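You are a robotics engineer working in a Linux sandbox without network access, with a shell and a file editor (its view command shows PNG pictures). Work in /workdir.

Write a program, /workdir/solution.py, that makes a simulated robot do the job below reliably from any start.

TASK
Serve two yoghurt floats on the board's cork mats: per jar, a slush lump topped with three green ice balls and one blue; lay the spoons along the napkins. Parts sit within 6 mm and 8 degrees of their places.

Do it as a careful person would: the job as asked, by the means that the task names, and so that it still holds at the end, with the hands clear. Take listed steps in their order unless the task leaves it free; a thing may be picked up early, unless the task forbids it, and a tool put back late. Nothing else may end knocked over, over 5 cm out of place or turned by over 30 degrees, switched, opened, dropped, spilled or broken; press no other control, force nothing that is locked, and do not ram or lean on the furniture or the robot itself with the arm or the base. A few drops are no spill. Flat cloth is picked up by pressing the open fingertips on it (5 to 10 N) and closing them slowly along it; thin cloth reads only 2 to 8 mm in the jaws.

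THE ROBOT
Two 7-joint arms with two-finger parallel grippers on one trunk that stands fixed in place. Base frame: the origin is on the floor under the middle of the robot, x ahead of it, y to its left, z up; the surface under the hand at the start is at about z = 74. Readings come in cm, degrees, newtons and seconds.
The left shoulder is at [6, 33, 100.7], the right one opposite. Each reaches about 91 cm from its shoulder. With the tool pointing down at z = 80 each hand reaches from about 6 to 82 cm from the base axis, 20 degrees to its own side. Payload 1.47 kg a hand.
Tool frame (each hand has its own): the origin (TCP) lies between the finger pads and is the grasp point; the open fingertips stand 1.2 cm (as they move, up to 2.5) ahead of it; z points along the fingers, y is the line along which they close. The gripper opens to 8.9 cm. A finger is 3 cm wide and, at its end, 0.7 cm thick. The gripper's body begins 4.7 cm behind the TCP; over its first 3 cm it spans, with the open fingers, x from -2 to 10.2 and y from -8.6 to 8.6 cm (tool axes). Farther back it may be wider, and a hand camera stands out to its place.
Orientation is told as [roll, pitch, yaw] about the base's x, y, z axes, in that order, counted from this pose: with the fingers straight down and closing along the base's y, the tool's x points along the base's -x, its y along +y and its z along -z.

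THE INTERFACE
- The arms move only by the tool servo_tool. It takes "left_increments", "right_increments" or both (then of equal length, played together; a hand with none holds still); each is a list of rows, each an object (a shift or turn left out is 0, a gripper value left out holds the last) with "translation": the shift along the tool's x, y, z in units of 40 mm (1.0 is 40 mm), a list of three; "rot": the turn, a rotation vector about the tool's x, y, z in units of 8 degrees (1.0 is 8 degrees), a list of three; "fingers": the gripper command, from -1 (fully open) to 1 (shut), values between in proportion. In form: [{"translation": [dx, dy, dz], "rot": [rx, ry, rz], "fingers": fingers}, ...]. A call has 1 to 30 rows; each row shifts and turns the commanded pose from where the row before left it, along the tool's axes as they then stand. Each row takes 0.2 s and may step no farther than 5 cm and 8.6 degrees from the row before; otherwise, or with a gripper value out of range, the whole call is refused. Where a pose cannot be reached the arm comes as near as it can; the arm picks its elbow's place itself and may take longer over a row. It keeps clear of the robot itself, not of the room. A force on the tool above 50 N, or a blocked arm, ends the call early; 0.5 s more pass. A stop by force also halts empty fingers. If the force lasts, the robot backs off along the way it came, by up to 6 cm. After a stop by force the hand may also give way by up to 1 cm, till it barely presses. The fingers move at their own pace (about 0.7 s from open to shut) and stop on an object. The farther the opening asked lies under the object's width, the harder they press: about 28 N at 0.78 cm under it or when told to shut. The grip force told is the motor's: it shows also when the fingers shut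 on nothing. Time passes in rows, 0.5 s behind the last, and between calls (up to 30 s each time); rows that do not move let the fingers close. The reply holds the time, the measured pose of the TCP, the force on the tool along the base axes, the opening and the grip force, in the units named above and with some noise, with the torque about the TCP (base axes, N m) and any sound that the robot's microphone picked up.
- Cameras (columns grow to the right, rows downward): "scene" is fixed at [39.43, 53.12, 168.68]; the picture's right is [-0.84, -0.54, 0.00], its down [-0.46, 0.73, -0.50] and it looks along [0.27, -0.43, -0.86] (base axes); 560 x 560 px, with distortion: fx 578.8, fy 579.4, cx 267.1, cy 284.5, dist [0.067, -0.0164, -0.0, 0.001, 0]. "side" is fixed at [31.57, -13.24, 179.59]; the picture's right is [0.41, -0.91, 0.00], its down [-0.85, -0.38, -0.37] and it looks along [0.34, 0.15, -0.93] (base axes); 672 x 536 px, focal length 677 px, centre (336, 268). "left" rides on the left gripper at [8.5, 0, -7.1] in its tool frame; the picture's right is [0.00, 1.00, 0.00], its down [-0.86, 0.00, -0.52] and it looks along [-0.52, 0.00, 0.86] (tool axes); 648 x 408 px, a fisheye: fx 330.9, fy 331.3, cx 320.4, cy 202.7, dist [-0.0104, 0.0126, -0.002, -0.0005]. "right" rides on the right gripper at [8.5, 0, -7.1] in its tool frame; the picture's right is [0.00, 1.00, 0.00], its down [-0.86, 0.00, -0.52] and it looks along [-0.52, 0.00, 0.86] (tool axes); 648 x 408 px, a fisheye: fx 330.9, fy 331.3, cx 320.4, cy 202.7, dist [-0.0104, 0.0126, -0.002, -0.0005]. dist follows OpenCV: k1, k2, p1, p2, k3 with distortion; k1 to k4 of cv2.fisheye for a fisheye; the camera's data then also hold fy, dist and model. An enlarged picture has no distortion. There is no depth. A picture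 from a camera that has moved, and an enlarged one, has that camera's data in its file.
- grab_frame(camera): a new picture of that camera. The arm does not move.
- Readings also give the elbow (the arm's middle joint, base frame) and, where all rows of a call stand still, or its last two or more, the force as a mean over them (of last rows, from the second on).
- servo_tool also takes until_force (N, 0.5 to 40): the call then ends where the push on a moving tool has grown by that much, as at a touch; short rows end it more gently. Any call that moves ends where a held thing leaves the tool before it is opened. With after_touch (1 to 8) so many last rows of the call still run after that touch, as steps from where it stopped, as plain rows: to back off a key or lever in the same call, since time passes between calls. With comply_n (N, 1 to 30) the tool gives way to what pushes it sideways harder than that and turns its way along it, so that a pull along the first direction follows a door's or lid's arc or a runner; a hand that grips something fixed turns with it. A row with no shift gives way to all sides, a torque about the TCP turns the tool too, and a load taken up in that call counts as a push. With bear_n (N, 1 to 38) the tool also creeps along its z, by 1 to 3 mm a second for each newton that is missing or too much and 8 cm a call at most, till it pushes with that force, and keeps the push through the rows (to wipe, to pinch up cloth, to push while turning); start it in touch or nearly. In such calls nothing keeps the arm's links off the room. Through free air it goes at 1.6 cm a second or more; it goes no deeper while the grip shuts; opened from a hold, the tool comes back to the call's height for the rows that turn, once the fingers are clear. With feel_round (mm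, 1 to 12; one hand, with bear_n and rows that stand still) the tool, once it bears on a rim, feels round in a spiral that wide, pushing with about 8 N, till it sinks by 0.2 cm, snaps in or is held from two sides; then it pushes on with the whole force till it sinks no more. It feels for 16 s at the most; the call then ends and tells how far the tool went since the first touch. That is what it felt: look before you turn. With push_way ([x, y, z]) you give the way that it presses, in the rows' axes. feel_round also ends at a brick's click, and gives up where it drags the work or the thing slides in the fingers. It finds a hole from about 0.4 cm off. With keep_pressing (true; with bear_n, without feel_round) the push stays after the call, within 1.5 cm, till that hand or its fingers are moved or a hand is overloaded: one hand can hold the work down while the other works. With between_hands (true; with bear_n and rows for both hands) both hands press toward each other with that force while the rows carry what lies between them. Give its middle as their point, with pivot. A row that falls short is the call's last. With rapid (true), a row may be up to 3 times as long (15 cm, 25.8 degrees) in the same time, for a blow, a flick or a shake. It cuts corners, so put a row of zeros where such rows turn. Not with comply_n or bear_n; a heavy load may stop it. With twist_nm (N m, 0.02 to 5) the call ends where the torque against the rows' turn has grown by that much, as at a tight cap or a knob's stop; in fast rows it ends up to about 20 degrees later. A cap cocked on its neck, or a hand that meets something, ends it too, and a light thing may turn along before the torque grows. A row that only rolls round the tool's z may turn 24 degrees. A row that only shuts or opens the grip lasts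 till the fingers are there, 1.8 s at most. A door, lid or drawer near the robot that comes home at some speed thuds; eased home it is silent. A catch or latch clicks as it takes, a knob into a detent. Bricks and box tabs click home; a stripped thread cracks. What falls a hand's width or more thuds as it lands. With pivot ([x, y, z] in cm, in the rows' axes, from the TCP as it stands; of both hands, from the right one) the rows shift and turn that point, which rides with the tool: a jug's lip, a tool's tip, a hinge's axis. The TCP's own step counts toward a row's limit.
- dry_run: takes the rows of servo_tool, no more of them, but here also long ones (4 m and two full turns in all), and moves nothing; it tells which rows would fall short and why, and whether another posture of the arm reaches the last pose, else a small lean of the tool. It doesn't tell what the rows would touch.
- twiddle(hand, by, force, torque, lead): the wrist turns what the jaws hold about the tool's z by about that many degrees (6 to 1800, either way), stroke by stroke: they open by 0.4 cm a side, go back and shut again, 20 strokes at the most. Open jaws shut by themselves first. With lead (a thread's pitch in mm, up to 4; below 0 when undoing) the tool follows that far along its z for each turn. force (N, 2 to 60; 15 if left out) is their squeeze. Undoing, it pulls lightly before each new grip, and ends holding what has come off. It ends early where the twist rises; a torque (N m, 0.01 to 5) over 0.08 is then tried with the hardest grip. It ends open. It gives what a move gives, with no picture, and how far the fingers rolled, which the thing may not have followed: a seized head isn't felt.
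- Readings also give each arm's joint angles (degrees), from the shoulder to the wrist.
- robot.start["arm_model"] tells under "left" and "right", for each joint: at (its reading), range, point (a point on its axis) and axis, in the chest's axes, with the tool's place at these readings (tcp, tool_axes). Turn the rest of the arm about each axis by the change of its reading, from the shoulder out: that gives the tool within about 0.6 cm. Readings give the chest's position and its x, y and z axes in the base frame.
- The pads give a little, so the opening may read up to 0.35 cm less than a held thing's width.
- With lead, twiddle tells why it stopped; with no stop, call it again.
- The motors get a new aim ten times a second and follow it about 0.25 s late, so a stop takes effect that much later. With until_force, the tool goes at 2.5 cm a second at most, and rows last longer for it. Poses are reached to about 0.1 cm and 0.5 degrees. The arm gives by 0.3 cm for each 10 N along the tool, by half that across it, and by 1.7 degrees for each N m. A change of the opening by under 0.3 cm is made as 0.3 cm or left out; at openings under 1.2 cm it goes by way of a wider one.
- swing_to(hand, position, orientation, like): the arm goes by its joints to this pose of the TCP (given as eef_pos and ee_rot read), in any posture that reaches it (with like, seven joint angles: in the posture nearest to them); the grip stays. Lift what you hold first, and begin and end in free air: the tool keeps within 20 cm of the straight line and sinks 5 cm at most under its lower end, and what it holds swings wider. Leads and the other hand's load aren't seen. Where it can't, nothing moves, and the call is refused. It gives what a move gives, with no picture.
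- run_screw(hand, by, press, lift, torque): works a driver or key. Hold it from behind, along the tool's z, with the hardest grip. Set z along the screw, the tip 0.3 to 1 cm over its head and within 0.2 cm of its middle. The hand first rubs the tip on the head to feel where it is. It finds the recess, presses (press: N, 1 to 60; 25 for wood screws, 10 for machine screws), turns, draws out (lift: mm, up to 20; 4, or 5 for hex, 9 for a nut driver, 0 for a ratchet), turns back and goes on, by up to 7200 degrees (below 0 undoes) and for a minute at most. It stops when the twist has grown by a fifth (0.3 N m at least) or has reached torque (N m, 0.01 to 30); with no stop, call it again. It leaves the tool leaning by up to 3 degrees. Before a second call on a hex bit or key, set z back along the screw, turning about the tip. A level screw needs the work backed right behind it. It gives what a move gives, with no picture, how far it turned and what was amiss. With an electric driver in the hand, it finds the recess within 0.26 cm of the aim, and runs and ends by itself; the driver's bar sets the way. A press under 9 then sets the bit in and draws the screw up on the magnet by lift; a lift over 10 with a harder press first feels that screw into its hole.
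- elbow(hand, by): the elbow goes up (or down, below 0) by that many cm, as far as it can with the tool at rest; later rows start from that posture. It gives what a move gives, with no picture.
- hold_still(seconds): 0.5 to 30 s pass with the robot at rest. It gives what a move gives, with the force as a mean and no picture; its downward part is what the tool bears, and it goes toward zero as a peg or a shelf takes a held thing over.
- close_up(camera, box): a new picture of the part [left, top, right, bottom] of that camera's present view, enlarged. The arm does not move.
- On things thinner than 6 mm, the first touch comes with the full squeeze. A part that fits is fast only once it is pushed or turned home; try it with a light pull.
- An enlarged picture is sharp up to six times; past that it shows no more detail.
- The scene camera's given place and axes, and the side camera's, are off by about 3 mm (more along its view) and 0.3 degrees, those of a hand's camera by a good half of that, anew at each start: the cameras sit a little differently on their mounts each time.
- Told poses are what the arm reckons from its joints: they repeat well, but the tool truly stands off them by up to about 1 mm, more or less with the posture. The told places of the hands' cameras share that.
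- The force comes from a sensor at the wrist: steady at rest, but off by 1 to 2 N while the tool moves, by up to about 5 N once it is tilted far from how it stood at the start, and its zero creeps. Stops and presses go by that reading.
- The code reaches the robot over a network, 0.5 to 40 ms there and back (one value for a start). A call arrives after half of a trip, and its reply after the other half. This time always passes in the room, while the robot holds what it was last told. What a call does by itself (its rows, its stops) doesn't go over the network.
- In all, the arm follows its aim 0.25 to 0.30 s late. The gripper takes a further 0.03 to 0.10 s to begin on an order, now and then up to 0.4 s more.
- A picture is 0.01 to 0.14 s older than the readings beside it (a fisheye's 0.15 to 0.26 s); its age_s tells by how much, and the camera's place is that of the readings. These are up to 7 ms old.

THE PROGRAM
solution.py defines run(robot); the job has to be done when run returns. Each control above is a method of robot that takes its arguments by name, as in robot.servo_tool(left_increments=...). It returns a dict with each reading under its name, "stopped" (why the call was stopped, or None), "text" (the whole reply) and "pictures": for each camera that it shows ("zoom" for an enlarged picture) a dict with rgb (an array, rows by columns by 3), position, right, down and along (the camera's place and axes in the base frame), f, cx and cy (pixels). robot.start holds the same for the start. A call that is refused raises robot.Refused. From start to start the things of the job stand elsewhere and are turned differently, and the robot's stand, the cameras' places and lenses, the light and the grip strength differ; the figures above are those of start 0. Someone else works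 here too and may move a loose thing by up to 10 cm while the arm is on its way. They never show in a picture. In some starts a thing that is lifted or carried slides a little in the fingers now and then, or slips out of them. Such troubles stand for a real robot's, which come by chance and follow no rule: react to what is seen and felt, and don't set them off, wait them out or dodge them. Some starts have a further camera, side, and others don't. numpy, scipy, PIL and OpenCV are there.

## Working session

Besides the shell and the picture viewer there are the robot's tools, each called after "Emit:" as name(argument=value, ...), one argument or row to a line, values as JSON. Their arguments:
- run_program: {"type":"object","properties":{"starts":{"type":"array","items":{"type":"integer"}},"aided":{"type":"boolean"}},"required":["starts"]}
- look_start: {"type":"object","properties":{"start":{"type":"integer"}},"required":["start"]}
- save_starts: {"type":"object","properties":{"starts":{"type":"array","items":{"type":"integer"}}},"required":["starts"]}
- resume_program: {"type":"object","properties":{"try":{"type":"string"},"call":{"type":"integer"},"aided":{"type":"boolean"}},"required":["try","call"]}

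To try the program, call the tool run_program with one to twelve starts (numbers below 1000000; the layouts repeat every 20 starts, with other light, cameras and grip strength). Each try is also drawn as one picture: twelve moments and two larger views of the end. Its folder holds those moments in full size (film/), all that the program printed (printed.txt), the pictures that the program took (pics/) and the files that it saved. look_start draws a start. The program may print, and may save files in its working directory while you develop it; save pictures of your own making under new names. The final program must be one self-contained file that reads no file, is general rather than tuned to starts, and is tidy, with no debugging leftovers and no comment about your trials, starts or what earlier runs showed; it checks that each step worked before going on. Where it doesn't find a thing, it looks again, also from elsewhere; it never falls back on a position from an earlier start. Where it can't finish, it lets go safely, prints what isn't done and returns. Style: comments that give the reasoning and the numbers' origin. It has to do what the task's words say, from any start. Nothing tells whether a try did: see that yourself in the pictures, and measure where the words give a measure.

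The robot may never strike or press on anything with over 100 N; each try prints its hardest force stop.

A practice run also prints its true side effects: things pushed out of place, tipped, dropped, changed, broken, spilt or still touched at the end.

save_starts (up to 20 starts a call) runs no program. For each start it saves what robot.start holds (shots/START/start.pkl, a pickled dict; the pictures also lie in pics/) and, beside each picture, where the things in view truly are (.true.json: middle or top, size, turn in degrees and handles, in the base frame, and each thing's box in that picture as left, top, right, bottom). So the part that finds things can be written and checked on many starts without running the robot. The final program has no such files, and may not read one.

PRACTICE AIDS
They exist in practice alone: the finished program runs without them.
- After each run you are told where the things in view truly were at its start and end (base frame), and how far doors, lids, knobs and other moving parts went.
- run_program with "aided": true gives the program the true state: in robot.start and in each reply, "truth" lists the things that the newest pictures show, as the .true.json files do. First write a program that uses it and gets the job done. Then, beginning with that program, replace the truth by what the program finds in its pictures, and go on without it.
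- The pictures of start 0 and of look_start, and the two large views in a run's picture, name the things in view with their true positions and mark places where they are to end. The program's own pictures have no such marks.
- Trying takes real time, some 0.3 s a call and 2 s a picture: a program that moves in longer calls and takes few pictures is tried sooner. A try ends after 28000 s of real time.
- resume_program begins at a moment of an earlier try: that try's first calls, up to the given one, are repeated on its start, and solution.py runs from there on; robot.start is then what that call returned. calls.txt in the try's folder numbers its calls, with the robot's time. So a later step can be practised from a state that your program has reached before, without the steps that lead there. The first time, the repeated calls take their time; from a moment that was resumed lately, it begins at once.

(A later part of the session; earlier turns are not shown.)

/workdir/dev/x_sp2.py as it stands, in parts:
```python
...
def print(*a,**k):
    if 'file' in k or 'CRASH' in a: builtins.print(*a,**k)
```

```bash
cd /workdir; cat src/c_view.py | sed -n 20,265p
```

```text
def cells(points):
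    """Map indices of points."""
    index = np.rint((points[..., :2] - [MAP_X[0, 0], MAP_Y[0, 0]]) / CELL).astype(int)
    index = np.clip(index, 0, np.array(MAP_X.shape) - 1)
    return index[..., 0], index[..., 1]


class View:
    """One picture of a hand camera, with the parts that the gripper covers marked as unseen."""

    def __init__(self, picture, pose, gap):
        self.picture, self.pose, self.gap = picture, pose, gap
        self.axes = np.array([picture["right"], picture["down"], picture["along"]])
        self.eye = np.array(picture["position"], float)
        self.rgb = cv2.GaussianBlur(np.asarray(picture["rgb"], np.float32), (0, 0), 0.7)
        self.chroma = np.log(self.rgb[..., ::2] + 8.0) - np.log(self.rgb[..., 1:2] + 8.0)
        self.maps = {"light": self.rgb.mean(2) / 150.0,        # the table reads about 150
                     "burnt": np.float32(self.rgb.max(2) > 248)}
        rows, columns = np.indices(self.rgb.shape[:2])
        # The fisheye's corners are black and the gripper's body fills the lowest rows.
        self.seen = ((np.hypot(columns - picture["cx"], rows - picture["cy"]) < 335)
                     & (rows < 385)).astype(np.uint8)

    def calibrate(self, shift, cast):
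        """Apply the camera's true place on its mount and the table's colour as it sees it."""
        self.eye = self.picture["position"] + tool_axes(self.pose) @ shift
        red, blue = np.moveaxis(self.chroma - np.float32(cast), 2, 0)
        light = self.maps["light"]
        faded = 0.2 * np.clip((self.rgb[..., 2] - 205.0) / 50.0, 0.0, 1.0)    # blue clips first
        self.maps.update(red=red, green=-red - blue, blue=blue - red + faded, cream=red - blue,
                         tan=(red - blue) * light, tint=np.hypot(red, blue),
                         slush=red - blue + 0.4 * light, steel=red - blue - 0.5 * light,
                         line=cv2.morphologyEx(light, cv2.MORPH_BLACKHAT, np.ones((7, 7))))
        for part in gripper(self.gap)[:8]:
            self.hide(self.pose[:3] + part @ tool_axes(self.pose).T)
        return self

    def project(self, points):
        """Pixel indices of points, by the fisheye model."""
        p = self.picture
        q = (points - self.eye) @ self.axes.T
        off = np.hypot(q[..., 0], q[..., 1]) + 1e-9
        angle = np.minimum(np.arctan2(off, q[..., 2]), 1.5)
        scale = angle * np.polyval([*p["dist"][::-1], 1.0], angle ** 2) / off
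        pixels = q[..., :2] * scale[..., None] * [p["f"], p["fy"]] + [p["cx"], p["cy"]]
        return (pixels - 0.5).astype(np.float32)

    def hide(self, points):
        """Mark what lies behind a convex cloud of points as unseen."""
        hull = cv2.convexHull(np.rint(self.project(points)).astype(np.int32))
        cv2.fillConvexPoly(self.seen, hull, 0)
        cv2.polylines(self.seen, [hull], True, 0, 6)

    def narrow(self, ring):
        """Mark all as unseen that does not show through a ring of points."""
        within = np.zeros_like(self.seen)
        self.seen &= cv2.fillConvexPoly(within, np.rint(self.project(ring)).astype(np.int32), 1)

    def sample(self, feature, points):
        """The feature at a 2-D array of points, and which of them are seen."""
        pixels = self.project(points)
        values = cv2.remap(self.maps[feature], pixels, None, cv2.INTER_LINEAR,
                           borderMode=cv2.BORDER_REPLICATE)
        return values, cv2.remap(self.seen, pixels, None, cv2.INTER_NEAREST) > 0


def top_view(views, feature, z):
    """The feature on the level z as a map, mostly from the steepest views; 0 where unseen."""
    points = level(z)
    total, weights = 0.0, 1e-9
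    for view in views:
        values, seen = view.sample(feature, points)
        weight = seen * ((view.eye[2] - z) / np.linalg.norm(points - view.eye, axis=-1)) ** 10
        weight *= 1.0 - 0.99 * view.sample("burnt", points)[0]
        total, weights = total + weight * values, weights + weight
    return np.float32(total / weights)


def matches(image, area, pattern, size, floor, spacing, yaws=(0.0,)):
    """Where in the area a map is higher within a pattern than on each of its sides, as (x, y, yaw),
    the best first.  pattern(u, v) gives the inner region and the sides, out to size."""
    x, y = np.meshgrid(*[np.arange(-size, size + CELL / 2, CELL)] * 2, indexing="ij")
    best, turn = np.zeros(image.shape), np.zeros(image.shape)
    for yaw in yaws:
        c, s, _ = unit(yaw)
        within, *sides = (np.float32(region / region.sum())
                          for region in pattern(c * x + s * y, c * y - s * x))
        score = area * np.min([cv2.filter2D(image, -1, within - side) for side in sides], 0)
        best, turn = np.maximum(score, best), np.where(score > best, yaw, turn)
    found = []
    while best.max() > floor and len(found) < 16:
        at = np.unravel_index(best.argmax(), best.shape)
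        found.append((MAP_X[at], MAP_Y[at], turn[at]))
        best[np.hypot(MAP_X - MAP_X[at], MAP_Y - MAP_Y[at]) < spacing] = 0.0
    return found


# ---------------------------------------------------------------------------------------------
# Fitting an outline to the edges in one or more views.

@dataclass
class Edge:
    """A chain of points with the feature higher on its left, as the camera sees it."""
    points: np.ndarray
    feature: str
    step: float               # a step in the feature that is clearly this edge
    rough: float = 0.04       # how far the true edge may wander from the chain
    form: str = "step"        # or "either" side higher, or a thin dark "line"


@dataclass
class Fit:
    place: np.ndarray
    agree: float              # share of the seen outline that has an edge where it should
    weakest: float            # the same for its worst edge, low also if that is hardly seen
    cover: float              # share of the outline that is seen, in the best view


def profiles(view, outline, place, offsets):
    """For each piece of the outline: edge strength across it, the blur of that, whether it is
    seen, how each number of the place moves it, and which edge it belongs to."""
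    edges = outline(view, place)
    nudged = [outline(view, place + nudge) for nudge in 0.01 * np.eye(len(place))]
    pitch = offsets[1] - offsets[0]
    for k, edge in enumerate(edges):
        middles = (edge.points[1:] + edge.points[:-1]) / 2
        rays = middles - view.eye
        across = np.cross(rays, np.diff(edge.points, axis=0))
        across /= np.linalg.norm(across, axis=1, keepdims=True)
        values, seen = view.sample(edge.feature,
                                   middles[:, None] + offsets[:, None] * across[:, None])
        blur = np.hypot(edge.rough, np.linalg.norm(rays, axis=1).mean() / view.picture["f"])
        width = blur / pitch
        order = 2 if edge.form == "line" else 1
        slope = ndimage.gaussian_filter1d(values, width, order=order, mode="nearest")
        # Scaled so that a sharp step, or a line as wide as the blur, reads its own height.
        strength = 2.5 * (-width) ** order * slope / edge.step
        if edge.form == "either":
            strength = np.abs(strength)
        moves = np.array([other[k].points - edge.points for other in nudged]) / 0.01
        levers = np.einsum("pnc,nc->np", (moves[:, 1:] + moves[:, :-1]) / 2, across)
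        yield (strength * seen, np.full(len(rays), blur), seen[:, len(offsets) // 2], levers,
               np.full(len(rays), k))


def fit(views, outline, guess, search, doubt):
    """The place near guess at which outline(view, place) lies on edges.  Each number is first
    searched within +-search, then all are refined, held to the guess within about doubt."""
    guess, search, doubt = (np.asarray(a, float) for a in (guess, search, doubt))
    place, pitch = guess.copy(), 0.04
    for stage in range(4):
        reach = 0.6 if stage else 0.6 + 1.5 * search[:3].max()
        offsets = pitch * np.arange(-int(reach / pitch), int(reach / pitch) + 1)
        parts = [[np.concatenate(a) for a in zip(*profiles(view, outline, place, offsets))]
                 for view in views]
        cover = max(part[2].mean() for part in parts)
        strength, blur, seen, levers, owner = (np.concatenate(a) for a in zip(*parts))
        if seen.sum() < 6:
            return Fit(guess, 0.0, 0.0, 0.0)
        strength, blur, levers = strength[seen], blur[seen], levers[seen]
        if stage == 0:
            votes = ndimage.uniform_filter1d(np.tanh(np.maximum(strength, -0.2)), 3)
            trials = combinations(*[np.linspace(-s, s, 17) if s else [0.0] for s in search])
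            totals = sum(np.interp(trials @ lever, offsets, row)
                         for lever, row in zip(levers, votes))
            place += trials[totals.argmax()]
            continue
        near = strength * (np.abs(offsets) < (4.0 - 0.6 * stage) * blur[:, None])
        peak = near[:, 1:-1].argmax(1) + 1
        low, top, high = (strength[np.arange(len(peak)), peak + k] for k in (-1, 0, 1))
        between = np.clip((high - low) / np.maximum(4 * top - 2 * low - 2 * high, 1e-6), -1, 1)
        errors, change = offsets[peak] + pitch * between, np.zeros(len(place))
        for _ in range(5):
            misfit = (errors - levers @ change) / blur
            weight = np.clip(top, 0.0, 1.0) ** 2 / blur ** 2 / (1.0 + misfit ** 2) ** 2
            change = np.linalg.solve(levers.T * weight @ levers + np.diag(doubt ** -2.0),
                                     levers.T * weight @ errors + (guess - place) / doubt ** 2)
        place += change
    good = (top > 0.5) & (np.abs(misfit) < 1.5)
    shares = np.bincount(owner[seen], good, owner.max() + 1) / np.maximum(
        np.bincount(owner, seen), 0.4 * np.bincount(owner))
    return Fit(place, good.mean(), shares.min(), cover)


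def chain(a, b, step=0.3):
    return np.linspace(a, b, 2 + int(np.linalg.norm(np.subtract(b, a)) / step))


def loop(box, step=0.3):
    """A level box's outline, anticlockwise from above."""
    corners = [(box[i], box[j], 0.0) for i, j in ((0, 2), (1, 2), (1, 3), (0, 3), (0, 2))]
    return np.vstack([chain(a, b, step)[:-1] for a, b in zip(corners, corners[1:])]
                     + corners[:1])


CIRCLE = unit(np.linspace(0.0, 360.0, 61))


def silhouette(view, middle, radius, half, rounding, axis=UP):
    """The outline of a drum whose lower and upper edge are rounded by the two radii given; that
    of a ball if all sizes are equal."""
    ray = middle - view.eye
    distance = np.linalg.norm(ray)
    side = np.cross(ray, view.axes[1])
    side /= np.linalg.norm(side)
    lean = radius / distance
    around = unit(np.linspace(0.0, 360.0, 241))[:, :2] @ [side, np.cross(side, ray / distance)]
    normals = around * np.sqrt(1 - lean ** 2) - lean * ray / distance
    along = normals @ axis[:, None]
    outward, rounding = normals - along * axis, np.where(along < 0.0, *rounding)
    outward /= np.linalg.norm(outward, axis=1, keepdims=True)
    points = (middle + (radius - rounding) * outward + rounding * normals
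              + (half - rounding) * np.tanh(8.0 * along) * axis)
    length = np.r_[0.0, np.linalg.norm(np.diff(points @ view.axes[:2].T, axis=0), axis=1).cumsum()]
    return np.column_stack([np.interp(np.linspace(0.0, length[-1], len(CIRCLE)), length, column)
                            for column in points.T])


def finger_outline(view, shift):
    """The edges of the fully open pads as they seem to stand if the camera is off its told place
    by shift.  That is some 0.15 cm on each axis, as much as a ball has to spare in a jar."""
    inner, outer, end, side = 4.465, 5.24, 1.075, 1.48
    pieces = (((-side, inner, end - 2.6), (-side, inner, end - 0.15)),
              ((0.15 - side, inner, end), (1.2, inner, end)),
              ((side, inner + 0.25, end), (side, inner + 0.6, end)),
              ((side, outer, end - 0.2), (side, outer, end - 2.2)))
    chains = [np.linspace(a, b, 13) for a, b in pieces]
    chains += [points[::-1] * [1.0, -1.0, 1.0] for points in chains]
    return [Edge(view.pose[:3] + (points - shift) @ tool_axes(view.pose).T, "light", 0.3, 0.02)
            for points in chains]


def table_cast(views):
    """The table's colour in a camera: it fills most of the working area."""
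    points = level(TABLE)[48:240:4, 80:-80:4]
    colours = []
    for view in views:
        columns, rows = np.rint(view.project(points.reshape(-1, 3))).astype(int).T
        above_fingers = (rows >= 0) & (rows < 240) & (columns > 40) & (columns < 600)
        at = rows[above_fingers], columns[above_fingers]
        colours.append(view.chroma[at][view.maps["burnt"][at] == 0])
    colours = np.concatenate(colours)
    cast = np.median(colours, 0)
    for _ in range(3):
        cast = np.median(colours[np.linalg.norm(colours - cast, axis=1) < 0.07], 0)
    return cast
```

```bash
cd /workdir; cat > dev/chk.py <<'E'
"""chk.py < lines: start | bx by yaw | jars | lumps | spoons(x y yaw) | greens | blues  (end positions as told)"""
import sys,numpy as np
from scipy.optimize import linear_sum_assignment as L
for ln in sys.stdin:
    if not ln.strip(): continue
    s,b,*parts=[np.array(p.split(),float) for p in ln.split('|')]
    c,sn=np.cos(np.radians(b[2])),np.sin(np.radians(b[2]))
    own=lambda p:(p-b[:2])@np.array([[c,-sn],[sn,c]])
    M=(-11,5);k=1.22
    goals=[[(u,0) for u in M]]*2+[[(-3,.1),(13,.1)],[(u+a*k,e*k) for u in M for a,e in((-1,1),(1,1),(-1,-1))],[(u+k,-k) for u in M]]
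    out=[];worst=0
    for n,p,g in zip('JLSGB',parts,goals):
        p=p.reshape(len(g),-1);d=np.linalg.norm(own(p[:,:2])[:,None]-np.array(g),axis=2);i,j=L(d)
        out.append(f"{n}{d[i,j].max():.2f}"+(f"/{np.abs((p[:,2]-b[2]+180)%360-180).max():.0f}" if n=='S' else ''));worst=max(worst,d[i,j].max())
    print(int(s[0]),'ok ' if worst<.6 else 'BAD',*out)
E
python3 dev/chk.py <<'E'
3000|72.7 3.4 95|72.3 8.4 73.7 -7.4|72.4 8.6 73.5 -7.5|71.4 16.4 96 73.0 .6 95|71.1 6.9 72.4 -6.4 72.5 -9.0 70.7 9.4 73.7 7.0 75.1 -8.8|74.8 -6.2 73.4 9.6
3001|55.6 6.2 -85|54.6 17.1 56.2 1.1|54.6 17.2 56.1 1.1|57.0 -6.8 -84 55.6 9.2 -84|55.8 18.4 54.9 2.4 56.1 16.0 53.2 18.2 57.3 2.4 57.6 0|53.5 15.8 55.2 -.2
3002|65.3 1.7 -178|76.3 2.1 60.3 1.5|60.3 1.4 76.2 1.9|52.2 1.2 -178 68.3 1.6 -178|61.5 2.6 59.0 .2 61.6 .2 77.5 3.4 77.6 .7 75.2 .8|75.0 3.3 59.0 2.7
3003|59.8 4.4 -92|60.2 15.4 59.8 -.5|59.9 -.5 60.1 15.4|60.1 7.6 -91 59.6 -8.5 -92|59.0 16.8 61.7 16.8 58.5 .9 61.1 -1.8 61.4 14.2 61.2 .9|59.0 14.4 58.6 -1.6
3004|62.7 -.4 -3|67.7 -.7 51.7 .3|51.6 .2 67.7 -.8|59.8 -.2 -3 75.7 -.9 -3|50.5 1.5 66.2 -1.8 66.4 .7 52.9 1.4 50.4 -.9 69.0 .7|52.8 -1.0 68.7 -1.8
3005|58 5 -90|58 0 58 16|58.1 16 58.1 0|58.2 8.2 -89 58.2 -8.1 -90|59.5 -1.2 56.8 1.4 59.4 14.8 59.2 1.2 59.3 17.2 56.8 17.5|56.9 -1.0 57.0 14.9
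3006|43.5 2.9 10|32.7 1.0 48.4 3.8|48.4 3.9 32.6 1.1|56.2 5.4 10 40.5 2.6 11|31.7 -.4 31.2 2.0 33.6 2.4 47.0 4.8 47.2 2.3 49.3 5.2|49.8 2.9 34.0 0
3007|58 10 -90|58.1 5.1 58.1 21|58 21.1 58.1 5|58.2 13.1 -90 58.2 -3 -90|59.4 22.4 59.5 19.8 59.3 3.9 56.7 6.4 59.3 6.3 56.8 22.5|57 19.8 56.9 4.0
3008|58 -5 -90|58 6 58 -10|57.8 5.9 57.9 -9.9|58.1 -2 -90 58.1 -17.9 -90|59.4 -11.3 56.8 -8.8 59.4 4.8 59.2 7.2 56.7 7.2 59.3 -8.7|56.7 -11.2 57.0 4.9
3009|61.5 -1.6 -97|60.9 -6.4 62.8 9.5|62.6 9.6 60.9 -6.1|60.2 -14.4 -96 62.1 1.5 -96|61.7 10.9 62.5 -5.1 64.2 10.5 64.2 8.0 59.8 -4.9 62.2 -7.7|61.6 8.5 59.7 -7.3
E
```

```text
3000 ok  J0.16 L0.26 S0.24/1 G0.29 B0.11
3001 ok  J0.20 L0.14 S0.18/1 G0.27 B0.29
3002 ok  J0.03 L0.21 S0.12/0 G0.21 B0.05
3003 ok  J0.20 L0.29 S0.23/1 G0.45 B0.29
3004 ok  J0.13 L0.14 S0.11/0 G0.21 B0.21
3005 ok  J0.00 L0.10 S0.22/1 G0.28 B0.25
3006 ok  J0.04 L0.13 S0.17/1 G0.24 B0.13
3007 ok  J0.14 L0.10 S0.14/0 G0.28 B0.25
3008 ok  J0.00 L0.22 S0.10/0 G0.20 B0.25
3009 ok  J0.19 L0.46 S0.22/1 G0.47 B0.37
```

```bash
cd /workdir; cat src/d_find.py
```

```text
# ---------------------------------------------------------------------------------------------
# Finding the things: a coarse match on a top view gives candidates, and one counts only if its
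# whole outline then fits the pictures at a height where such a thing can lie.

def outline_of(kind):
    """The function that gives a thing's edges, for a view and a place.  Balls and lumps have no
    yaw; their fourth number is by how much they look larger than they usually do."""
    def ball(view, place):
        size, step = 1.15 + place[3], 0.2 if kind == "green" else 0.12
        return [Edge(silhouette(view, place[:3], size, size, (size, size)), kind, step, 0.03)]

    def lump(view, place):
        points = silhouette(view, place[:3], 2.55 + place[3], HALF[kind] + place[3], (0.9, 0.9))
        return [Edge(points, "slush", 0.25, 0.08)]

    def jar(view, place):
        rim = place[:3] + RIM * CIRCLE + [0.0, 0.0, HALF[kind] - 0.1]
        return [Edge(rim, "light", 0.12, 0.1, "line")]

    def spoon(view, place):
        bowl = BOWL_MIDDLE + BOWL_RADII * CIRCLE[::2] + 0.1 * UP
        return [Edge(to_room(place, loop(HANDLE, 0.2) + [0.0, 0.0, 0.2]), "tan", 0.1, 0.06),
                Edge(to_room(place, bowl), "steel", 0.2, 0.06, "either")]

    def board(view, place):
        cork = [MAT_RADIUS * CIRCLE + [u, 0.0, 0.0] for u in MATS]
        return ([Edge(to_room(place, loop(box)), "light", 0.5) for box in NAPKINS]
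                + [Edge(to_room(place, mat), "tan", 0.2, 0.15) for mat in cork])

    def rest(view, place):
        return [Edge(to_room(place, loop(REST)), "red", 0.2, 0.15)]

    def card(view, place):
        top = 6.0 * np.array([np.tan(np.radians(CARD_LEAN)), 0.0, 1.0])
        left, right = np.array([[0.0, CARD_HALF, 0.0], [0.0, -CARD_HALF, 0.0]])
        return [Edge(to_room(place, chain(a, b, 0.5)), "light", 0.15, 0.15)
                for a, b in ((left + top, left), (left, right), (right, right + top))]

    return dict(jar=jar, lump=lump, spoon=spoon, board=board, rest=rest, card=card).get(kind, ball)


def nearest(views, place, count):
    """The views that show a place from nearest, of those that show it at all."""
    around = place[:3] + 2.0 * CIRCLE[None, ::10]
    showing = [view for view in views if view.sample("light", around)[1].mean() > 0.3]
    return sorted(showing, key=lambda view: np.linalg.norm(view.eye - place[:3]))[:count]


def looks_like(view, kind, place):
    """Whether the colour within a fitted outline is that of the kind."""
    middle, radius = {"jar": (-1.0, 2.0), "lump": (0.5, 1.6)}.get(kind, (0.0, 0.8))
    points = np.linspace(0.2, 1.0, 4)[:, None, None] * radius * CIRCLE[::4] + [0.0, 0.0, middle]
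    if kind == "spoon":
        points = chain((0.0, -6.0, 0.4), (0.0, 1.0, 0.4))[None]

    def colour(feature):
        values, seen = view.sample(feature, to_room(place, points))
        return np.median(values[seen]) if seen.any() else np.nan

    # The dish and the board are darker than any of them, unless the hand is near and shades them.
    if not colour("light") > np.interp(view.eye[2] - place[2], (12.0, 30.0), (0.2, 0.55)):
        return False
    burnt = colour("burnt") > 0.5             # right under a lamp, little is left of any colour
    if kind in BALLS:
        return colour(kind) > (0.08 if burnt else 0.19 if kind == "green" else 0.12)
    if kind == "spoon":
        return colour("cream") > 0.35 and colour("green") > -0.05
    return burnt or colour("cream") > 0.28 and colour("red") < 0.27 and colour("green") < 0.22


def refit(views, kind, guess, search=0.6, expected=True):
    """The fit of a thing that lies about at the guess, or None if it is not there.  Where none is
    expected, each of its edges has to show, unless nearly all of the outline does."""
    spoon = kind == "spoon"
    guess = np.r_[guess[:3], guess[3] if spoon else 0.0]
    found = fit(views, outline_of(kind), guess, (search, search, 0.0, 5.0 * spoon),
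                (1.0, 1.0, 0.5, 10.0) if spoon else (1.0, 1.0, 0.2, 0.04))
    enough = 0.4 if kind in BALLS else 0.55       # the balls' colours tell much by themselves
    shown = found.agree if expected or found.agree > 0.7 else found.weakest
    if shown < enough or found.cover < 0.5 or abs(found.place[2] - guess[2]) > 2.0:
        return None
    # A jar that is expected may be full already, so its colour tells nothing.
    return found if expected and kind == "jar" or looks_like(views[-1], kind, found.place) else None


def upside_down(view, spoon):
    """Whether a spoon that is seen from above shows its back.  That mirrors the room's lamps half
    a radius from the bowl's middle toward them; the hollow side does so as far the other way."""
    disc = np.linspace(0.1, 0.9, 9)[:, None, None] * CIRCLE[1:]
    light = view.sample("light", to_room(spoon, BOWL_MIDDLE + BOWL_RADII * disc))[0]
    glint = np.maximum(light - np.median(light), 0.0) ** 2
    return (glint * (disc @ axes_of(spoon) @ LAMPS - 0.1)).sum() > 0.0


def bowl_edges(view, spoon):
    """How sharply a spoon's bowl shows at the weaker of its sides, and between them.  An edge
    reads 0.05 or more; bare ground and soft shadows read 0.02 at most."""
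    us, vs = np.arange(-1.5, 1.6, 0.1), np.arange(4.7, 5.8, 0.2)
    points = to_room(spoon, np.stack(np.broadcast_arrays(us, vs[:, None], 0.1), -1))
    light, cream = (view.sample(feature, points)[0] for feature in ("light", "cream"))
    bends = np.median(np.abs(np.diff([np.log(light + 0.05), cream], 2)).sum(0), 0)
    return min(bends[:5].max(), bends[-5:].max()), bends[5:-5].max()


def sight_put(view, kind, guess):
    """The jar or spoon that was put at the guess, as a view from above shows it, or None.  A
    spoon that fell before may have been taken end for end, on its edge or upside down."""
    found = refit([view], kind, guess, 1.0 if kind == "jar" else 1.6)
    if found is None or kind == "jar":
        return found and Thing(kind, found.place)
    place = found.place
    if max(bowl_edges(view, place)) < 0.035:
        place = np.r_[to_room(place, [0.0, 2.0 * MID_HANDLE, 0.0]), place[3] + 180.0]
    sides, between = bowl_edges(view, place)
    on_edge = sides < 0.035 and between > 0.1
    return Thing(kind, place, tilt=90.0 if on_edge else 180.0 * upside_down(view, place))


def ring(inner, outer):
    return lambda u, v: (np.hypot(u, v) >= inner) & (np.hypot(u, v) <= outer)


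def candidates(views, kind, area, floor):
    """Rough places where a thing of the kind may lie, at about the height of that floor."""
    def blobs(feature, z, top, radius, least):
        image = np.clip(top_view(views, feature, z) / top, 0.0, 1.0)
        within, around = ring(0.0, 0.85 * radius), ring(radius + 0.4, radius + 1.0)
        found = matches(image, area, lambda u, v: (within(u, v), around(u, v)), radius + 1.0, least,
                        1.6 * radius)
        return [np.array([x, y, z, 0.0]) for x, y, _ in found]

    z = floor + HALF[kind]
    if kind in BALLS:
        return blobs(kind, z, 0.35 if kind == "green" else 0.22, RADIUS[kind], 0.25)
    if kind == "lump":
        return blobs("slush", z + 0.4, 0.9, RADIUS[kind], 0.15)
    if kind == "jar":
        image = np.clip(top_view(views, "line", z + HALF[kind]) / 0.2, 0.0, 1.0)
        on, inner, outer = ring(3.0, 3.4), ring(2.3, 2.7), ring(3.7, 4.1)
        found = matches(image, area, lambda u, v: (on(u, v), inner(u, v), outer(u, v)),
                        4.25, 0.1, 2.0)
        return [np.array([x, y, z, 0.0]) for x, y, _ in found]

    def handle(u, v):
        return [outside((middle - 0.3, middle + 0.3, -4.4, 4.4), u, v) < 0.0
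                for middle in (0.0, -1.0, 1.0)]

    guesses = []
    for z in (z + 1.6, z):    # on its rest or on the board, or fallen on the table
        found = matches(top_view(views, "tan", z), area, handle, 4.75, 0.04, 2.5,
                        np.arange(0.0, 180.0, 6.0))
        guesses += [np.r_[[x, y, z] - MID_HANDLE * unit(yaw + end + 90.0), yaw + end]
                    for x, y, yaw in found for end in (0.0, 180.0)]
    return guesses


def find(views, kind, area, floor=TABLE, known=()):
    """The places of all things of a kind that the views show, the clearest first.  The views are
    tried singly, as the two cameras disagree by up to 0.4 cm from afar."""
    fits = []
    for n, guess in enumerate([*known, *candidates(views, kind, area, floor)]):
        for farther, view in enumerate(nearest(views, guess, 3)):
            found = refit([view], kind, guess, 1.0, n < len(known))
            if found:         # a slanting view also fits at a wrong height, so it counts less
                fits.append((found.agree + 0.3 * found.weakest - 0.2 * farther, found))
                break
    things = []
    for _, found in sorted(fits, key=lambda item: -item[0]):
        grip = to_room(found.place, [0.0, MID_HANDLE * (kind == "spoon"), 0.0])
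        if all(other.beside(grip) > (2.0 if kind == "spoon" else 0.5) for other in things):
            things.append(Thing(kind, found.place))
    return [thing.place for thing in things]


def find_sunk_lump(view, jar):
    """The lump in a jar that is seen from above, in a list; empty if it has none.  It is as cream
    as the yoghurt, but casts a shadow on that.  It may lie flat, lean on the glass or stand on
    its edge."""
    def fit_at(tilt, yaw):
        def outline(view, place):
            axis = cos * UP + sin * unit(place[3])
            points = silhouette(view, place[:3], 2.5, 1.33, LUMP_EDGES, axis)
            return [Edge(points, "light", 0.1, 0.07)]

        sin, cos = np.sin(np.radians(tilt)), np.cos(np.radians(tilt))
        guess = jar[:3] + LUMP_IN_JAR * UP
        if tilt:                  # it stands higher, and toward one side
            guess += (RADIUS["lump"] - HALF["lump"]) * UP - 0.7 * unit(yaw)
        search = 0.7 if tilt else 1.3
        found = fit([view], outline, np.r_[guess, yaw], (search, search, 0.0, 0.0),
                    (2.0, 2.0, 0.05, 10.0))
        return found.agree - 0.1 * bool(tilt), Thing("lump", found.place, True, tilt)

    view.narrow(jar[:3] + (MOUTH - 0.25) * CIRCLE + HALF["jar"] * UP)
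    fits = [fit_at(0.0, 0.0)]
    if fits[0][0] < 0.8:
        fits += [fit_at(tilt, yaw) for tilt in (35.0, 45.0, 57.0, 68.0, 90.0) for yaw in HEADINGS]
    agree, lump = max(fits, key=lambda found: found[0])
    find_sunk_lump.last = agree, lump
    # The outline is much the same either way round.  One that leans has its top toward the axis.
    if lump.tilt == 90.0:
        lump.place[3] += max((0.0, 180.0), key=lambda turn: roughness(view, lump.place, turn))
    elif unit(lump.place[3]) @ (lump.place[:3] - jar[:3]) > 0.0:
        lump.place[3] += 180.0
    return [lump] if agree > 0.48 else []     # an empty jar reads under 0.3, a lump over 0.65


def roughness(view, lump, turn):
    """How ragged the outline of a lump on its edge is, on the side that is turned so far from its
    yaw.  Along its flat underside that reads about 0.005, along its heaped top over 0.012."""
    us, vs = np.arange(1.05, 1.85, 0.01), np.arange(-1.6, 1.61, 0.1)
    grid = np.stack(np.broadcast_arrays(us, vs[:, None], 0.5), -1)
    light, seen = view.sample("light", to_room(lump + [0.0, 0.0, 0.0, turn], grid))
    rise = ndimage.gaussian_filter(np.log(light + 0.05), (1.5, 3.0), order=(0, 1), mode="nearest")
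    edge = (rise * seen).argmin(1)
    shown = seen[np.arange(len(vs)), np.minimum(edge + 4, len(us) - 1)] & (edge > 0)
    if shown.sum() < 12:
        return np.inf
    vs, us = vs[shown], us[edge[shown]]
    return np.std(us - np.polyval(np.polyfit(vs, us, 2), vs))


def slide_of(view, kind, middle):
    """How far a ball or lump that was taken at the tool-frame point middle has slid toward the
    fingertips; None if it is gone.  One view can't tell which way it slid, as the outline is too
    lumpy to give its distance, so that is taken to be downward."""
    def in_room(place):
        return np.r_[view.pose[:3] + tool_axes(view.pose) @ place[:3], place[3]]

    def outline(view, place):     # in the hand's shade its colour shows less than its brightness
        edge, = outline_of(kind)(view, in_room(place))
        return [edge, Edge(edge.points, "light", 0.15, edge.rough, "either")]

    found = fit([view], outline, np.r_[middle, 0.0], (0.0, 0.0, 1.0, 0.15), (0.02, 0.05, 1.0, 0.1))
    slide_of.last = found
    if found.agree > 0.35 and looks_like(view, kind, in_room(found.place)):
        return found.place[2] - middle[2]
    return None


def fit_board(views, guess, search):
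    return fit(views, outline_of("board"), guess, (search, search, 0.0, 4.0 * search),
               (1.0, 1.0, 0.01, 5.0))


def find_board(views, area, yaws):
    """The board is the one large reddish thing.  Turned half round it would still have its
    napkins and one mat in place, so several candidates are compared."""
    def pattern(u, v):
        edge = outside(BOARD, u, v)
        paper = np.min([outside(box, u, v) for box in NAPKINS], 0) < 0.0
        return (edge < 0.0) & ~paper, paper | ((edge > 0.0) & (edge < 1.0))

    image = np.clip((top_view(views, "red", BOARD_TOP) - 0.12) / 0.2, 0.0, 1.0)
    guesses = []
    for x, y, yaw in matches(image, area, pattern, 18.5, 0.2, 5.0, yaws)[:3]:
        guess = np.array([x, y, BOARD_TOP, yaw])
        between_napkins = np.mean(NAPKINS, 0)[:2].mean()
        guesses += [guess, np.r_[to_room(guess, [2 * between_napkins, 0.0, 0.0]), yaw + 180.0]]
    fits = [fit_board(views, guess, 1.5) for guess in guesses
            if np.abs(wrap(guess[3] - yaws)).min() < 10.0]
    best = max(fits, key=lambda found: found.agree, default=None)
    return best.place if best and best.agree > 0.45 else None     # jars may cover both mats


def find_rest(views, area, yaw):
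    """Off the board, the rest is the only wooden thing that large.  It is all but square, so its
    yaw has to be known roughly."""
    def pattern(u, v):
        edge = outside(REST, u, v)
        return edge < 0.0, (edge > 0.5) & (edge < 1.5)

    image = np.clip((top_view(views, "red", REST_TOP) - 0.12) / 0.2, 0.0, 1.0)
    yaws = yaw + np.arange(-42.0, 43.0, 6.0)
    for x, y, turn in matches(image, area, pattern, 8.0, 0.5, 5.0, yaws)[:3]:
        guess = np.array([x, y, REST_TOP, turn])
        found = fit(nearest(views, guess, 2), outline_of("rest"), guess, (0.8, 0.8, 0.0, 6.0),
                    (1.0, 1.0, 0.01, 5.0))
        if found.agree > 0.5:
            return found.place
    return None


def find_card(views, area):
    """The card is the only pale thing that wide; it faces the robot."""
    def pattern(u, v):
        edge = outside((0.0, 3.0, -CARD_HALF, CARD_HALF), u, v)
        return edge < 0.0, (edge > 0.0) & (edge < 2.0) & (u < 3.0)

    image = np.clip(top_view(views, "cream", TABLE) / 0.15, 0.0, 1.0)
    for x, y, yaw in matches(image, area, pattern, 23.5, 0.3, 5.0, np.arange(-30, 31, 3.0))[:3]:
        found = fit(views, outline_of("card"), [x, y, TABLE, yaw], (1.0, 1.5, 0.0, 2.0),
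                    (1.0, 1.0, 0.01, 3.0))
        if found.agree > 0.4:
            return found.place
    return None


def hide_card(view, card):
    """The card shows balls and jars too.  It is hidden strip by strip, as the fisheye bends it."""
    if card is not None:
        top = CARD_HEIGHT * np.array([np.tan(np.radians(CARD_LEAN)), 0.0, 1.0])
        for v in np.arange(-CARD_HALF, CARD_HALF, 3.0):
            sides = [chain((0.0, side, 0.0), top + (0.0, side, 0.0), 4.0) for side in (v, v + 3.0)]
            view.hide(to_room(card, np.vstack(sides)))


def bare_table(views):
    """The cells that show nothing but the table, and the table's whole top."""
    light = top_view(views, "light", TABLE)
    bare = (top_view(views, "tint", TABLE) < 0.085) & (light > 0.65 * np.median(light))
    labels = ndimage.label(ndimage.binary_opening(bare, iterations=4))[0]
    largest = labels == np.bincount(labels[labels > 0], minlength=1).argmax()
    top = np.zeros(bare.shape, np.uint8)
    cv2.fillConvexPoly(top, cv2.convexHull(cv2.findNonZero(np.uint8(largest))), 1)
    return bare, ndimage.binary_erosion(top, iterations=4)
```

```bash
cd /workdir; sed -n 1,360p src/f_job.py
```

```text
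# ---------------------------------------------------------------------------------------------
# The job.

# Places of the left camera (x, y, heading, tilt) that between them show the working area; the
# right one takes their mirror images, in an order that keeps the two hands apart.
SURVEY = np.array([(44.0, 38.0, 0.0, 18.0), (69.0, 38.0, 0.0, 26.0), (70.0, 12.0, -10.0, 26.0),
                   (45.0, 12.0, -10.0, 18.0)])
SURVEY_ORDER = ((0, 0), (1, 1), (2, 1), (1, 2), (0, 3), (3, 0))
SURVEY_HEIGHT = 111.0
ABOVE = {"jar": 19.0, "spoon": 24.0}      # a camera this far above them has its fingers clear


@dataclass(eq=False)
class Slot:
    """One place of the finished dish, as an offset from the board or from a jar's slot."""
    name: str
    kind: str
    offset: tuple
    jar: "Slot" = None
    waiting: tuple = None     # a ball's offset until its jar is full
    thing: Thing = None
    tries: int = 0

    def goal(self, board, waiting=False):
        jar = self.jar and self.jar.thing
        base = board if jar is None else np.r_[jar.place[:3], board[3]]
        return Goal(np.r_[to_room(base, self.waiting if waiting else self.offset), board[3]], jar)

    def suits(self, thing, board, within):
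        """Whether a thing lies that near this place, and a spoon turned by as little."""
        goal = self.goal(board).place
        turned = abs(wrap(thing.place[3] - goal[3])) * (self.kind == "spoon")
        off = max(apart(thing.place, goal), (turned + thing.tilt) / 13.0)
        return thing.kind == self.kind and off < within


def recipe():
    """The slots in the card's order."""
    jars = [Slot(f"jar {n}", "jar", (u, 0.0, HALF["jar"] - MAT_DEPTH))
            for n, u in enumerate(MATS, 1)]
    lumps = [Slot(f"lump in {jar.name}", "lump", (0.0, 0.0, LUMP_IN_JAR), jar) for jar in jars]
    on_lump = [0.0, 0.0, LUMP_IN_JAR + HALF["lump"] + HALF["green"]]
    balls = [Slot(f"{kind} ball in {jar.name}", kind, TOPPING_RADIUS * unit(angle) + on_lump, jar,
                  AT_WALL * unit(waiting) + on_lump)
             for jar in jars for kind, angle, waiting in TOPPING]
    spoons = [Slot(f"spoon {n}", "spoon", ((box[0] + box[1]) / 2, 0.1, HALF["spoon"]))
              for n, box in enumerate(NAPKINS, 1)]
    return jars + lumps + balls + spoons


@dataclass
class Load:
    """A thing in the fingers."""
    arm: Arm
    thing: Thing
    hold: Hold
    middle: np.ndarray        # its middle in the tool frame
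    gap: float                # the opening with it there

    def place(self):
        pose = self.arm.aim
        return np.r_[pose[:3] + tool_axes(pose) @ self.middle, pose[3] - self.hold.heading]

    def points(self):
        return to_room(self.place(), skin(self.thing.kind))


class Job:
    def __init__(self, robot):
        self.robot, self.link = robot, Link(robot)
        self.arms = [Arm(self.link, hand) for hand in HANDS]
        self.room, self.slots = Room(), recipe()
        self.tuning = {}          # for each arm, its camera's shift and colour cast
        self.load = None
        self.strokes = 60         # strokes left to mend with; a lump or a ball takes up to three

    def note(self, *what):
        pass

    # Looking.

    def photo(self, arm):
        arm.settle()
        picture = self.robot.grab_frame(camera=arm.hand)["pictures"][arm.hand]
        return View(picture, arm.aim, arm.gap)

    def look(self, arm):
        return self.photo(arm).calibrate(*self.tuning[arm])

    def sweep(self):
        """Views of the whole table; the first sweep also calibrates the cameras."""
        photos = {arm: {} for arm in self.arms}
        for arm in self.arms:
            if arm.askew():
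                self.park(arm)
        # When looking again has not helped, the cameras go to other places and face other ways.
        stations = SURVEY + bool(self.room.blur) * self.room.chance.uniform(
            (-8.0, 0.0, -15.0, 0.0), (0.0, 6.0, 15.0, 0.0), SURVEY.shape)
        for pair in SURVEY_ORDER:
            ways = {}
            for arm, k in zip(self.arms, pair):
                x, y, heading, tilt = stations[k]
                side = SIDE[arm.hand]
                pose = pose_with([x, side * y, SURVEY_HEIGHT], CAMERA, side * heading, tilt)
                ways[arm] = arm.steps([pose], 4.0)
            if self.link.play(ways):
                raise Trouble("an arm was stopped while looking the table over")
            for arm, k in zip(self.arms, pair):
                if k not in photos[arm]:
                    photos[arm][k] = self.photo(arm)
        views = []
        for arm in self.arms:
            own = list(photos[arm].values())
            if arm not in self.tuning:
                shift = fit(own, finger_outline, [0.0] * 3, [0.5] * 3, [0.3] * 3).place
                self.tuning[arm] = shift, table_cast(own)
            views += [view.calibrate(*self.tuning[arm]) for view in own]
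        return views

    def hide_jars(self, view):
        for thing in self.room.things:
            if thing.kind == "jar" and thing.served:
                view.hide(to_room(thing.place, skin("jar")))

    def survey(self):
        """Note anew where everything lies that is not served yet."""
        room, views = self.room, self.sweep()
        bare, room.area = bare_table(views)
        room.card = find_card(views, room.area)
        if room.card is not None:
            room.area &= over_box(room.card, (0.0, 99.0, -CARD_HALF, CARD_HALF), level(TABLE)) > 1.0
        for view in views:
            hide_card(view, room.card)
            self.hide_jars(view)
        yaws = np.arange(0.0, 360.0, 6.0) if room.board is None else (
            room.board[3] + np.arange(-48.0, 49.0, 6.0))
        board = find_board(views, room.area, yaws)
        if board is None:
            raise Trouble("the board is not in view")
        room.board = board
        known = {kind: [thing.place for thing in room.loose(kind)] for kind in KINDS}
        served = [thing for thing in room.things if thing.served]
        room.things = list(served)
        for kind in KINDS:
            count = sum(slot.kind == kind for slot in self.missing())
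            if count:
                places = [place for place in find(views, kind, room.area, known=known[kind])
                          if all(apart(place, thing.place) > 1.5 for thing in served)]
                room.things += [Thing(kind, place) for place in places[:count]]
        # At first the spoons lie on their rest and tell its yaw.
        alike = [spoon.place for spoon in room.loose("spoon")] if room.rest is None else [room.rest]
        if alike:
            off_board = room.area & (over_box(board, BOARD, level(TABLE)) > 3.0)
            rest = find_rest(views, off_board, alike[0][3])
            room.rest = room.rest if rest is None else rest
        room.map_clutter(bare)
        for thing in room.things:
            if not thing.served:
                thing.place = room.resting(thing.kind, thing.place)
                for slot in self.missing():
                    if slot.jar is None and slot.suits(thing, board, 0.7):
                        slot.thing, thing.served = thing, True

    def overlook(self, arm, point, height, heading=None):
        """A view straight down on a point, from at least that far above it."""
        heading = arm.aim[3] if heading is None else heading
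        options = combinations(np.arange(-180.0, 181.0, 15.0), (16.0, 24.0, 32.0, 40.0),
                               (0.0, 2.0, 4.0))
        poses = np.array([pose_with(point + (height + higher) * UP, CAMERA, heading + turn, tilt)
                          for turn, tilt, higher in options])
        gap = None if self.load else OPEN
        scores = rate(self.room, arm, poses, *self.bulk(arm, gap))
        scores -= np.abs(options - [0.0, 16.0, 0.0]) @ [0.02, 0.02, 0.1]
        if not np.isfinite(scores.max()):
            raise Trouble("no view from above can be reached")
        self.travel(arm, poses[scores.argmax()], gap)
        return self.look(arm)

    def look_past_jars(self, arm, thing):
        """A view of a thing, or None if too much of it is seen through a served jar."""
        view, points = self.look(arm), to_room(thing.place, skin(thing.kind))[None]
        shown = view.sample("light", points)[1].sum()
        self.hide_jars(view)
        return view if view.sample("light", points)[1].sum() > 0.7 * shown else None

    def check_load(self, stopped=None):
        """Make sure that the load is still held as it was taken."""
        load = self.load
        kind, gap = load.thing.kind, load.arm.gap
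        low, high = JAWS[kind].holding
        if "left the tool" in (stopped or "") or not low < gap < high:
            self.load = None
            raise Trouble(f"the {kind} is not in the fingers")
        slide = 4.0 * (load.gap - gap)        # a jar narrows by 0.25 cm for each cm of its height
        if kind == "jar" and slide > 1.0:
            load.middle -= slide * UP @ tool_axes(load.arm.aim)
            load.gap = gap
            raise Trouble("the jar slid down in the fingers")

    def carries_jar(self):
        return self.load is not None and self.load.thing.kind == "jar"

    # Moving.

    def bulk(self, arm, gap=None):
        """The hand with its load as tool-frame points, and the things that are part of it."""
        cloud = np.vstack(gripper(arm.gap if gap is None else gap))
        if self.load is None:
            return cloud, ()
        held = (self.load.points() - arm.aim[:3]) @ tool_axes(arm.aim)
        return np.vstack([cloud, held]), (self.load.thing,)

    def go(self, arm, *way, step=4.0, gap=None):
        """Move through free air, and make sure of having arrived with the load."""
        poses = arm.steps(way, step)
        # A jar that slips is caught again by its neck, and that ends no call.  It goes in legs of
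        # two rows, so that it is not dragged far before the opening shows it.
        leg = 2 if self.carries_jar() else len(poses)
        for first in range(0, len(poses), leg):
            stopped = arm.play(poses[first:first + leg], gap)
            if self.load:
                self.check_load(stopped)
            if stopped:
                break
        if stopped or np.linalg.norm(arm.measured()[:3] - way[-1][:3]) > 1.5:
            raise Trouble(f"the {arm.hand} arm did not arrive: {stopped}")

    def go_round(self, arm, pose, gap=None):
        """Go to a pose by a way that keeps clear of everything."""
        # Tilted further at mid range, the tool lines up with the forearm and the wrist flips.
        upright = apart(arm.aim, pose) > 12.0 and not self.carries_jar()
        tilts = (24.0, 90.0) if upright else (90.0,)
        heights, step = (TRAVEL, TRAVEL + 5.0), 4.0
        if self.load:
            # Low and slowly: what slips out from under 4 cm stays upright, and a ball that is
            # lost at 10 cm/s rolls less than 5 cm.  A jar needs room to slide unnoticed.
            hanging = arm.aim[2] - self.load.points()[:, 2].min() + 0.7 * self.carries_jar()
            heights, step = hanging + BOARD_TOP + np.array([0.9, 2.3, 4.3, 10.3, 14.0]), 2.0
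        cloud, skip = self.bulk(arm, gap)
        first, *way = route(self.room, arm, pose, cloud, heights, tilts, skip)
        if first[2] > arm.aim[2] + 0.1:
            self.go(arm, first, step=step / 2)
        self.go(arm, *way, step=step, gap=gap)

    def travel(self, arm, pose, gap=None):
        """The same, with a second try in the arm's best posture.  A swing would spill a jar."""
        try:
            self.go_round(arm, pose, gap)
        except OutOfReach:
            if self.carries_jar():
                raise
            arm.rise(arm.home[2])
            arm.swing_home()
            self.go_round(arm, pose, gap)

    def park(self, arm):
        """Stand aside, high and on the arm's own side."""
        if np.abs(arm.aim - arm.home).max() > 2.0:
            self.travel(arm, arm.home, OPEN)
        if arm.askew():
            arm.swing_home()

    def make_ready(self, arm):
        """Leave the table to this arm, in a posture from which it reaches all of its range."""
        for other in self.arms:
            if other is not arm or arm.askew():
                self.park(other)

    def nearest_arm(self, place):
        return min(self.arms, key=lambda arm: apart(arm.shoulder, place))

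    # Taking and putting.

    def take(self, plan):
        arm, thing, kind = plan.arm, plan.thing, plan.thing.kind
        jaws = JAWS[kind]

        def grasp():
            return pose_for(arm, kind, plan.hold, Goal(thing.place))

        def sighted(views):
            found = refit(views, kind, thing.place)
            if found is None:
                raise Trouble(f"the {kind} is not where it was")
            return self.room.resting(kind, found.place)

        far = None
        # Only from about straight above does a rim show evenly all round, and a height not matter.
        if kind != "jar" and plan.hold.tilt >= 0.0:
            self.travel(arm, raised(grasp()), OPEN)
            far = self.look_past_jars(arm, thing)
        far = far or self.overlook(arm, thing.place[:3], ABOVE["jar"], grasp()[3])
        thing.place = sighted([far])
        # A second look, with the fingertips just above it, is as late as a look can be.
        above = {"jar": 7.0, "spoon": 5.0}.get(kind, 3.5)
        self.travel(arm, shifted(grasp(), [0.0, 0.0, above]), max(jaws.wide, 5.0))
        near = self.look_past_jars(arm, thing)
        if near:
            place = sighted([near])
            if apart(place, thing.place) > 0.5:
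                thing.place = place
            elif kind != "jar":
                thing.place = sighted([far, near])
        pose = grasp()
        self.go(arm, shifted(pose, [0.0, 0.0, above - 0.7]), gap=jaws.wide)
        # What a spoon lies on that is neither in its forks nor on the board is only guessed, so
        # the fingers feel for it.
        doubt = 0.9 * (kind == "spoon" and thing.place[2] < SADDLE + HALF[kind] - 0.1)
        if arm.feel(shifted(pose, -doubt * UP), 4.0, 0.3):
            if arm.aim[2] > pose[2] + 0.45 + doubt:
                raise Trouble(f"the fingers met something on the way down to the {kind}")
            arm.move(shifted(arm.aim, 0.25 * UP))
        thing.place[2] += bool(doubt) * (arm.aim[2] - pose[2])
        arm.grip(jaws.asked)
        arm.settle()
        middle = (thing.place[:3] - arm.aim[:3]) @ tool_axes(arm.aim)
        middle[1] = 0.0           # the jaws centre it
        self.load = Load(arm, thing, plan.hold, middle, arm.gap)
        self.check_load()

    def put_pose(self, goal):
        """The best pose for the load at the goal."""
        load = self.load
        kind, family = load.thing.kind, load.hold.family
        choices = [hold for hold in holds(kind) if hold.family == family]
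        best = ranked(self.room, load.arm, load.thing, goal, choices, load.middle)
        if not best:
            raise Trouble(f"the {kind} can't be brought to its place")
        return pose_for(load.arm, kind, best[family][1], goal, load.middle)

    def release(self):
        arm, thing = self.load.arm, self.load.thing
        thing.place, self.load = self.load.place(), None
        arm.grip(JAWS[thing.kind].loose)
        self.go(arm, shifted(arm.aim, [0.0, 0.0, 6.5 if thing.kind == "jar" else 3.0]), step=1.5)

    def set_down(self, pose):
        """Lower the load till it stands, and let it go."""
        arm, kind = self.load.arm, self.load.thing.kind
        near = shifted(pose, [0.0, 0.0, 0.9])
        met = arm.feel(near, 4.0, 0.4)
        if not met:
            arm.trim(near)
            met = arm.feel(shifted(pose, [0.0, 0.0, -0.6]), 2.0, 0.1)
        self.note("down", met, arm.aim - pose)
        if met and arm.aim[2] > pose[2] + 1.5:
            raise Trouble(f"the {kind} met something on the way down")
        self.release()

    def put_on_table(self, goal):
        pose = self.put_pose(goal)
        self.travel(self.load.arm, shifted(pose, [0.0, 0.0, 2.0]))
        self.set_down(pose)

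    def put_on_board(self, slot):
        arm = self.load.arm
        pose = self.put_pose(slot.goal(self.room.board))
        self.travel(arm, shifted(pose, [0.0, 0.0, 2.0]))
```

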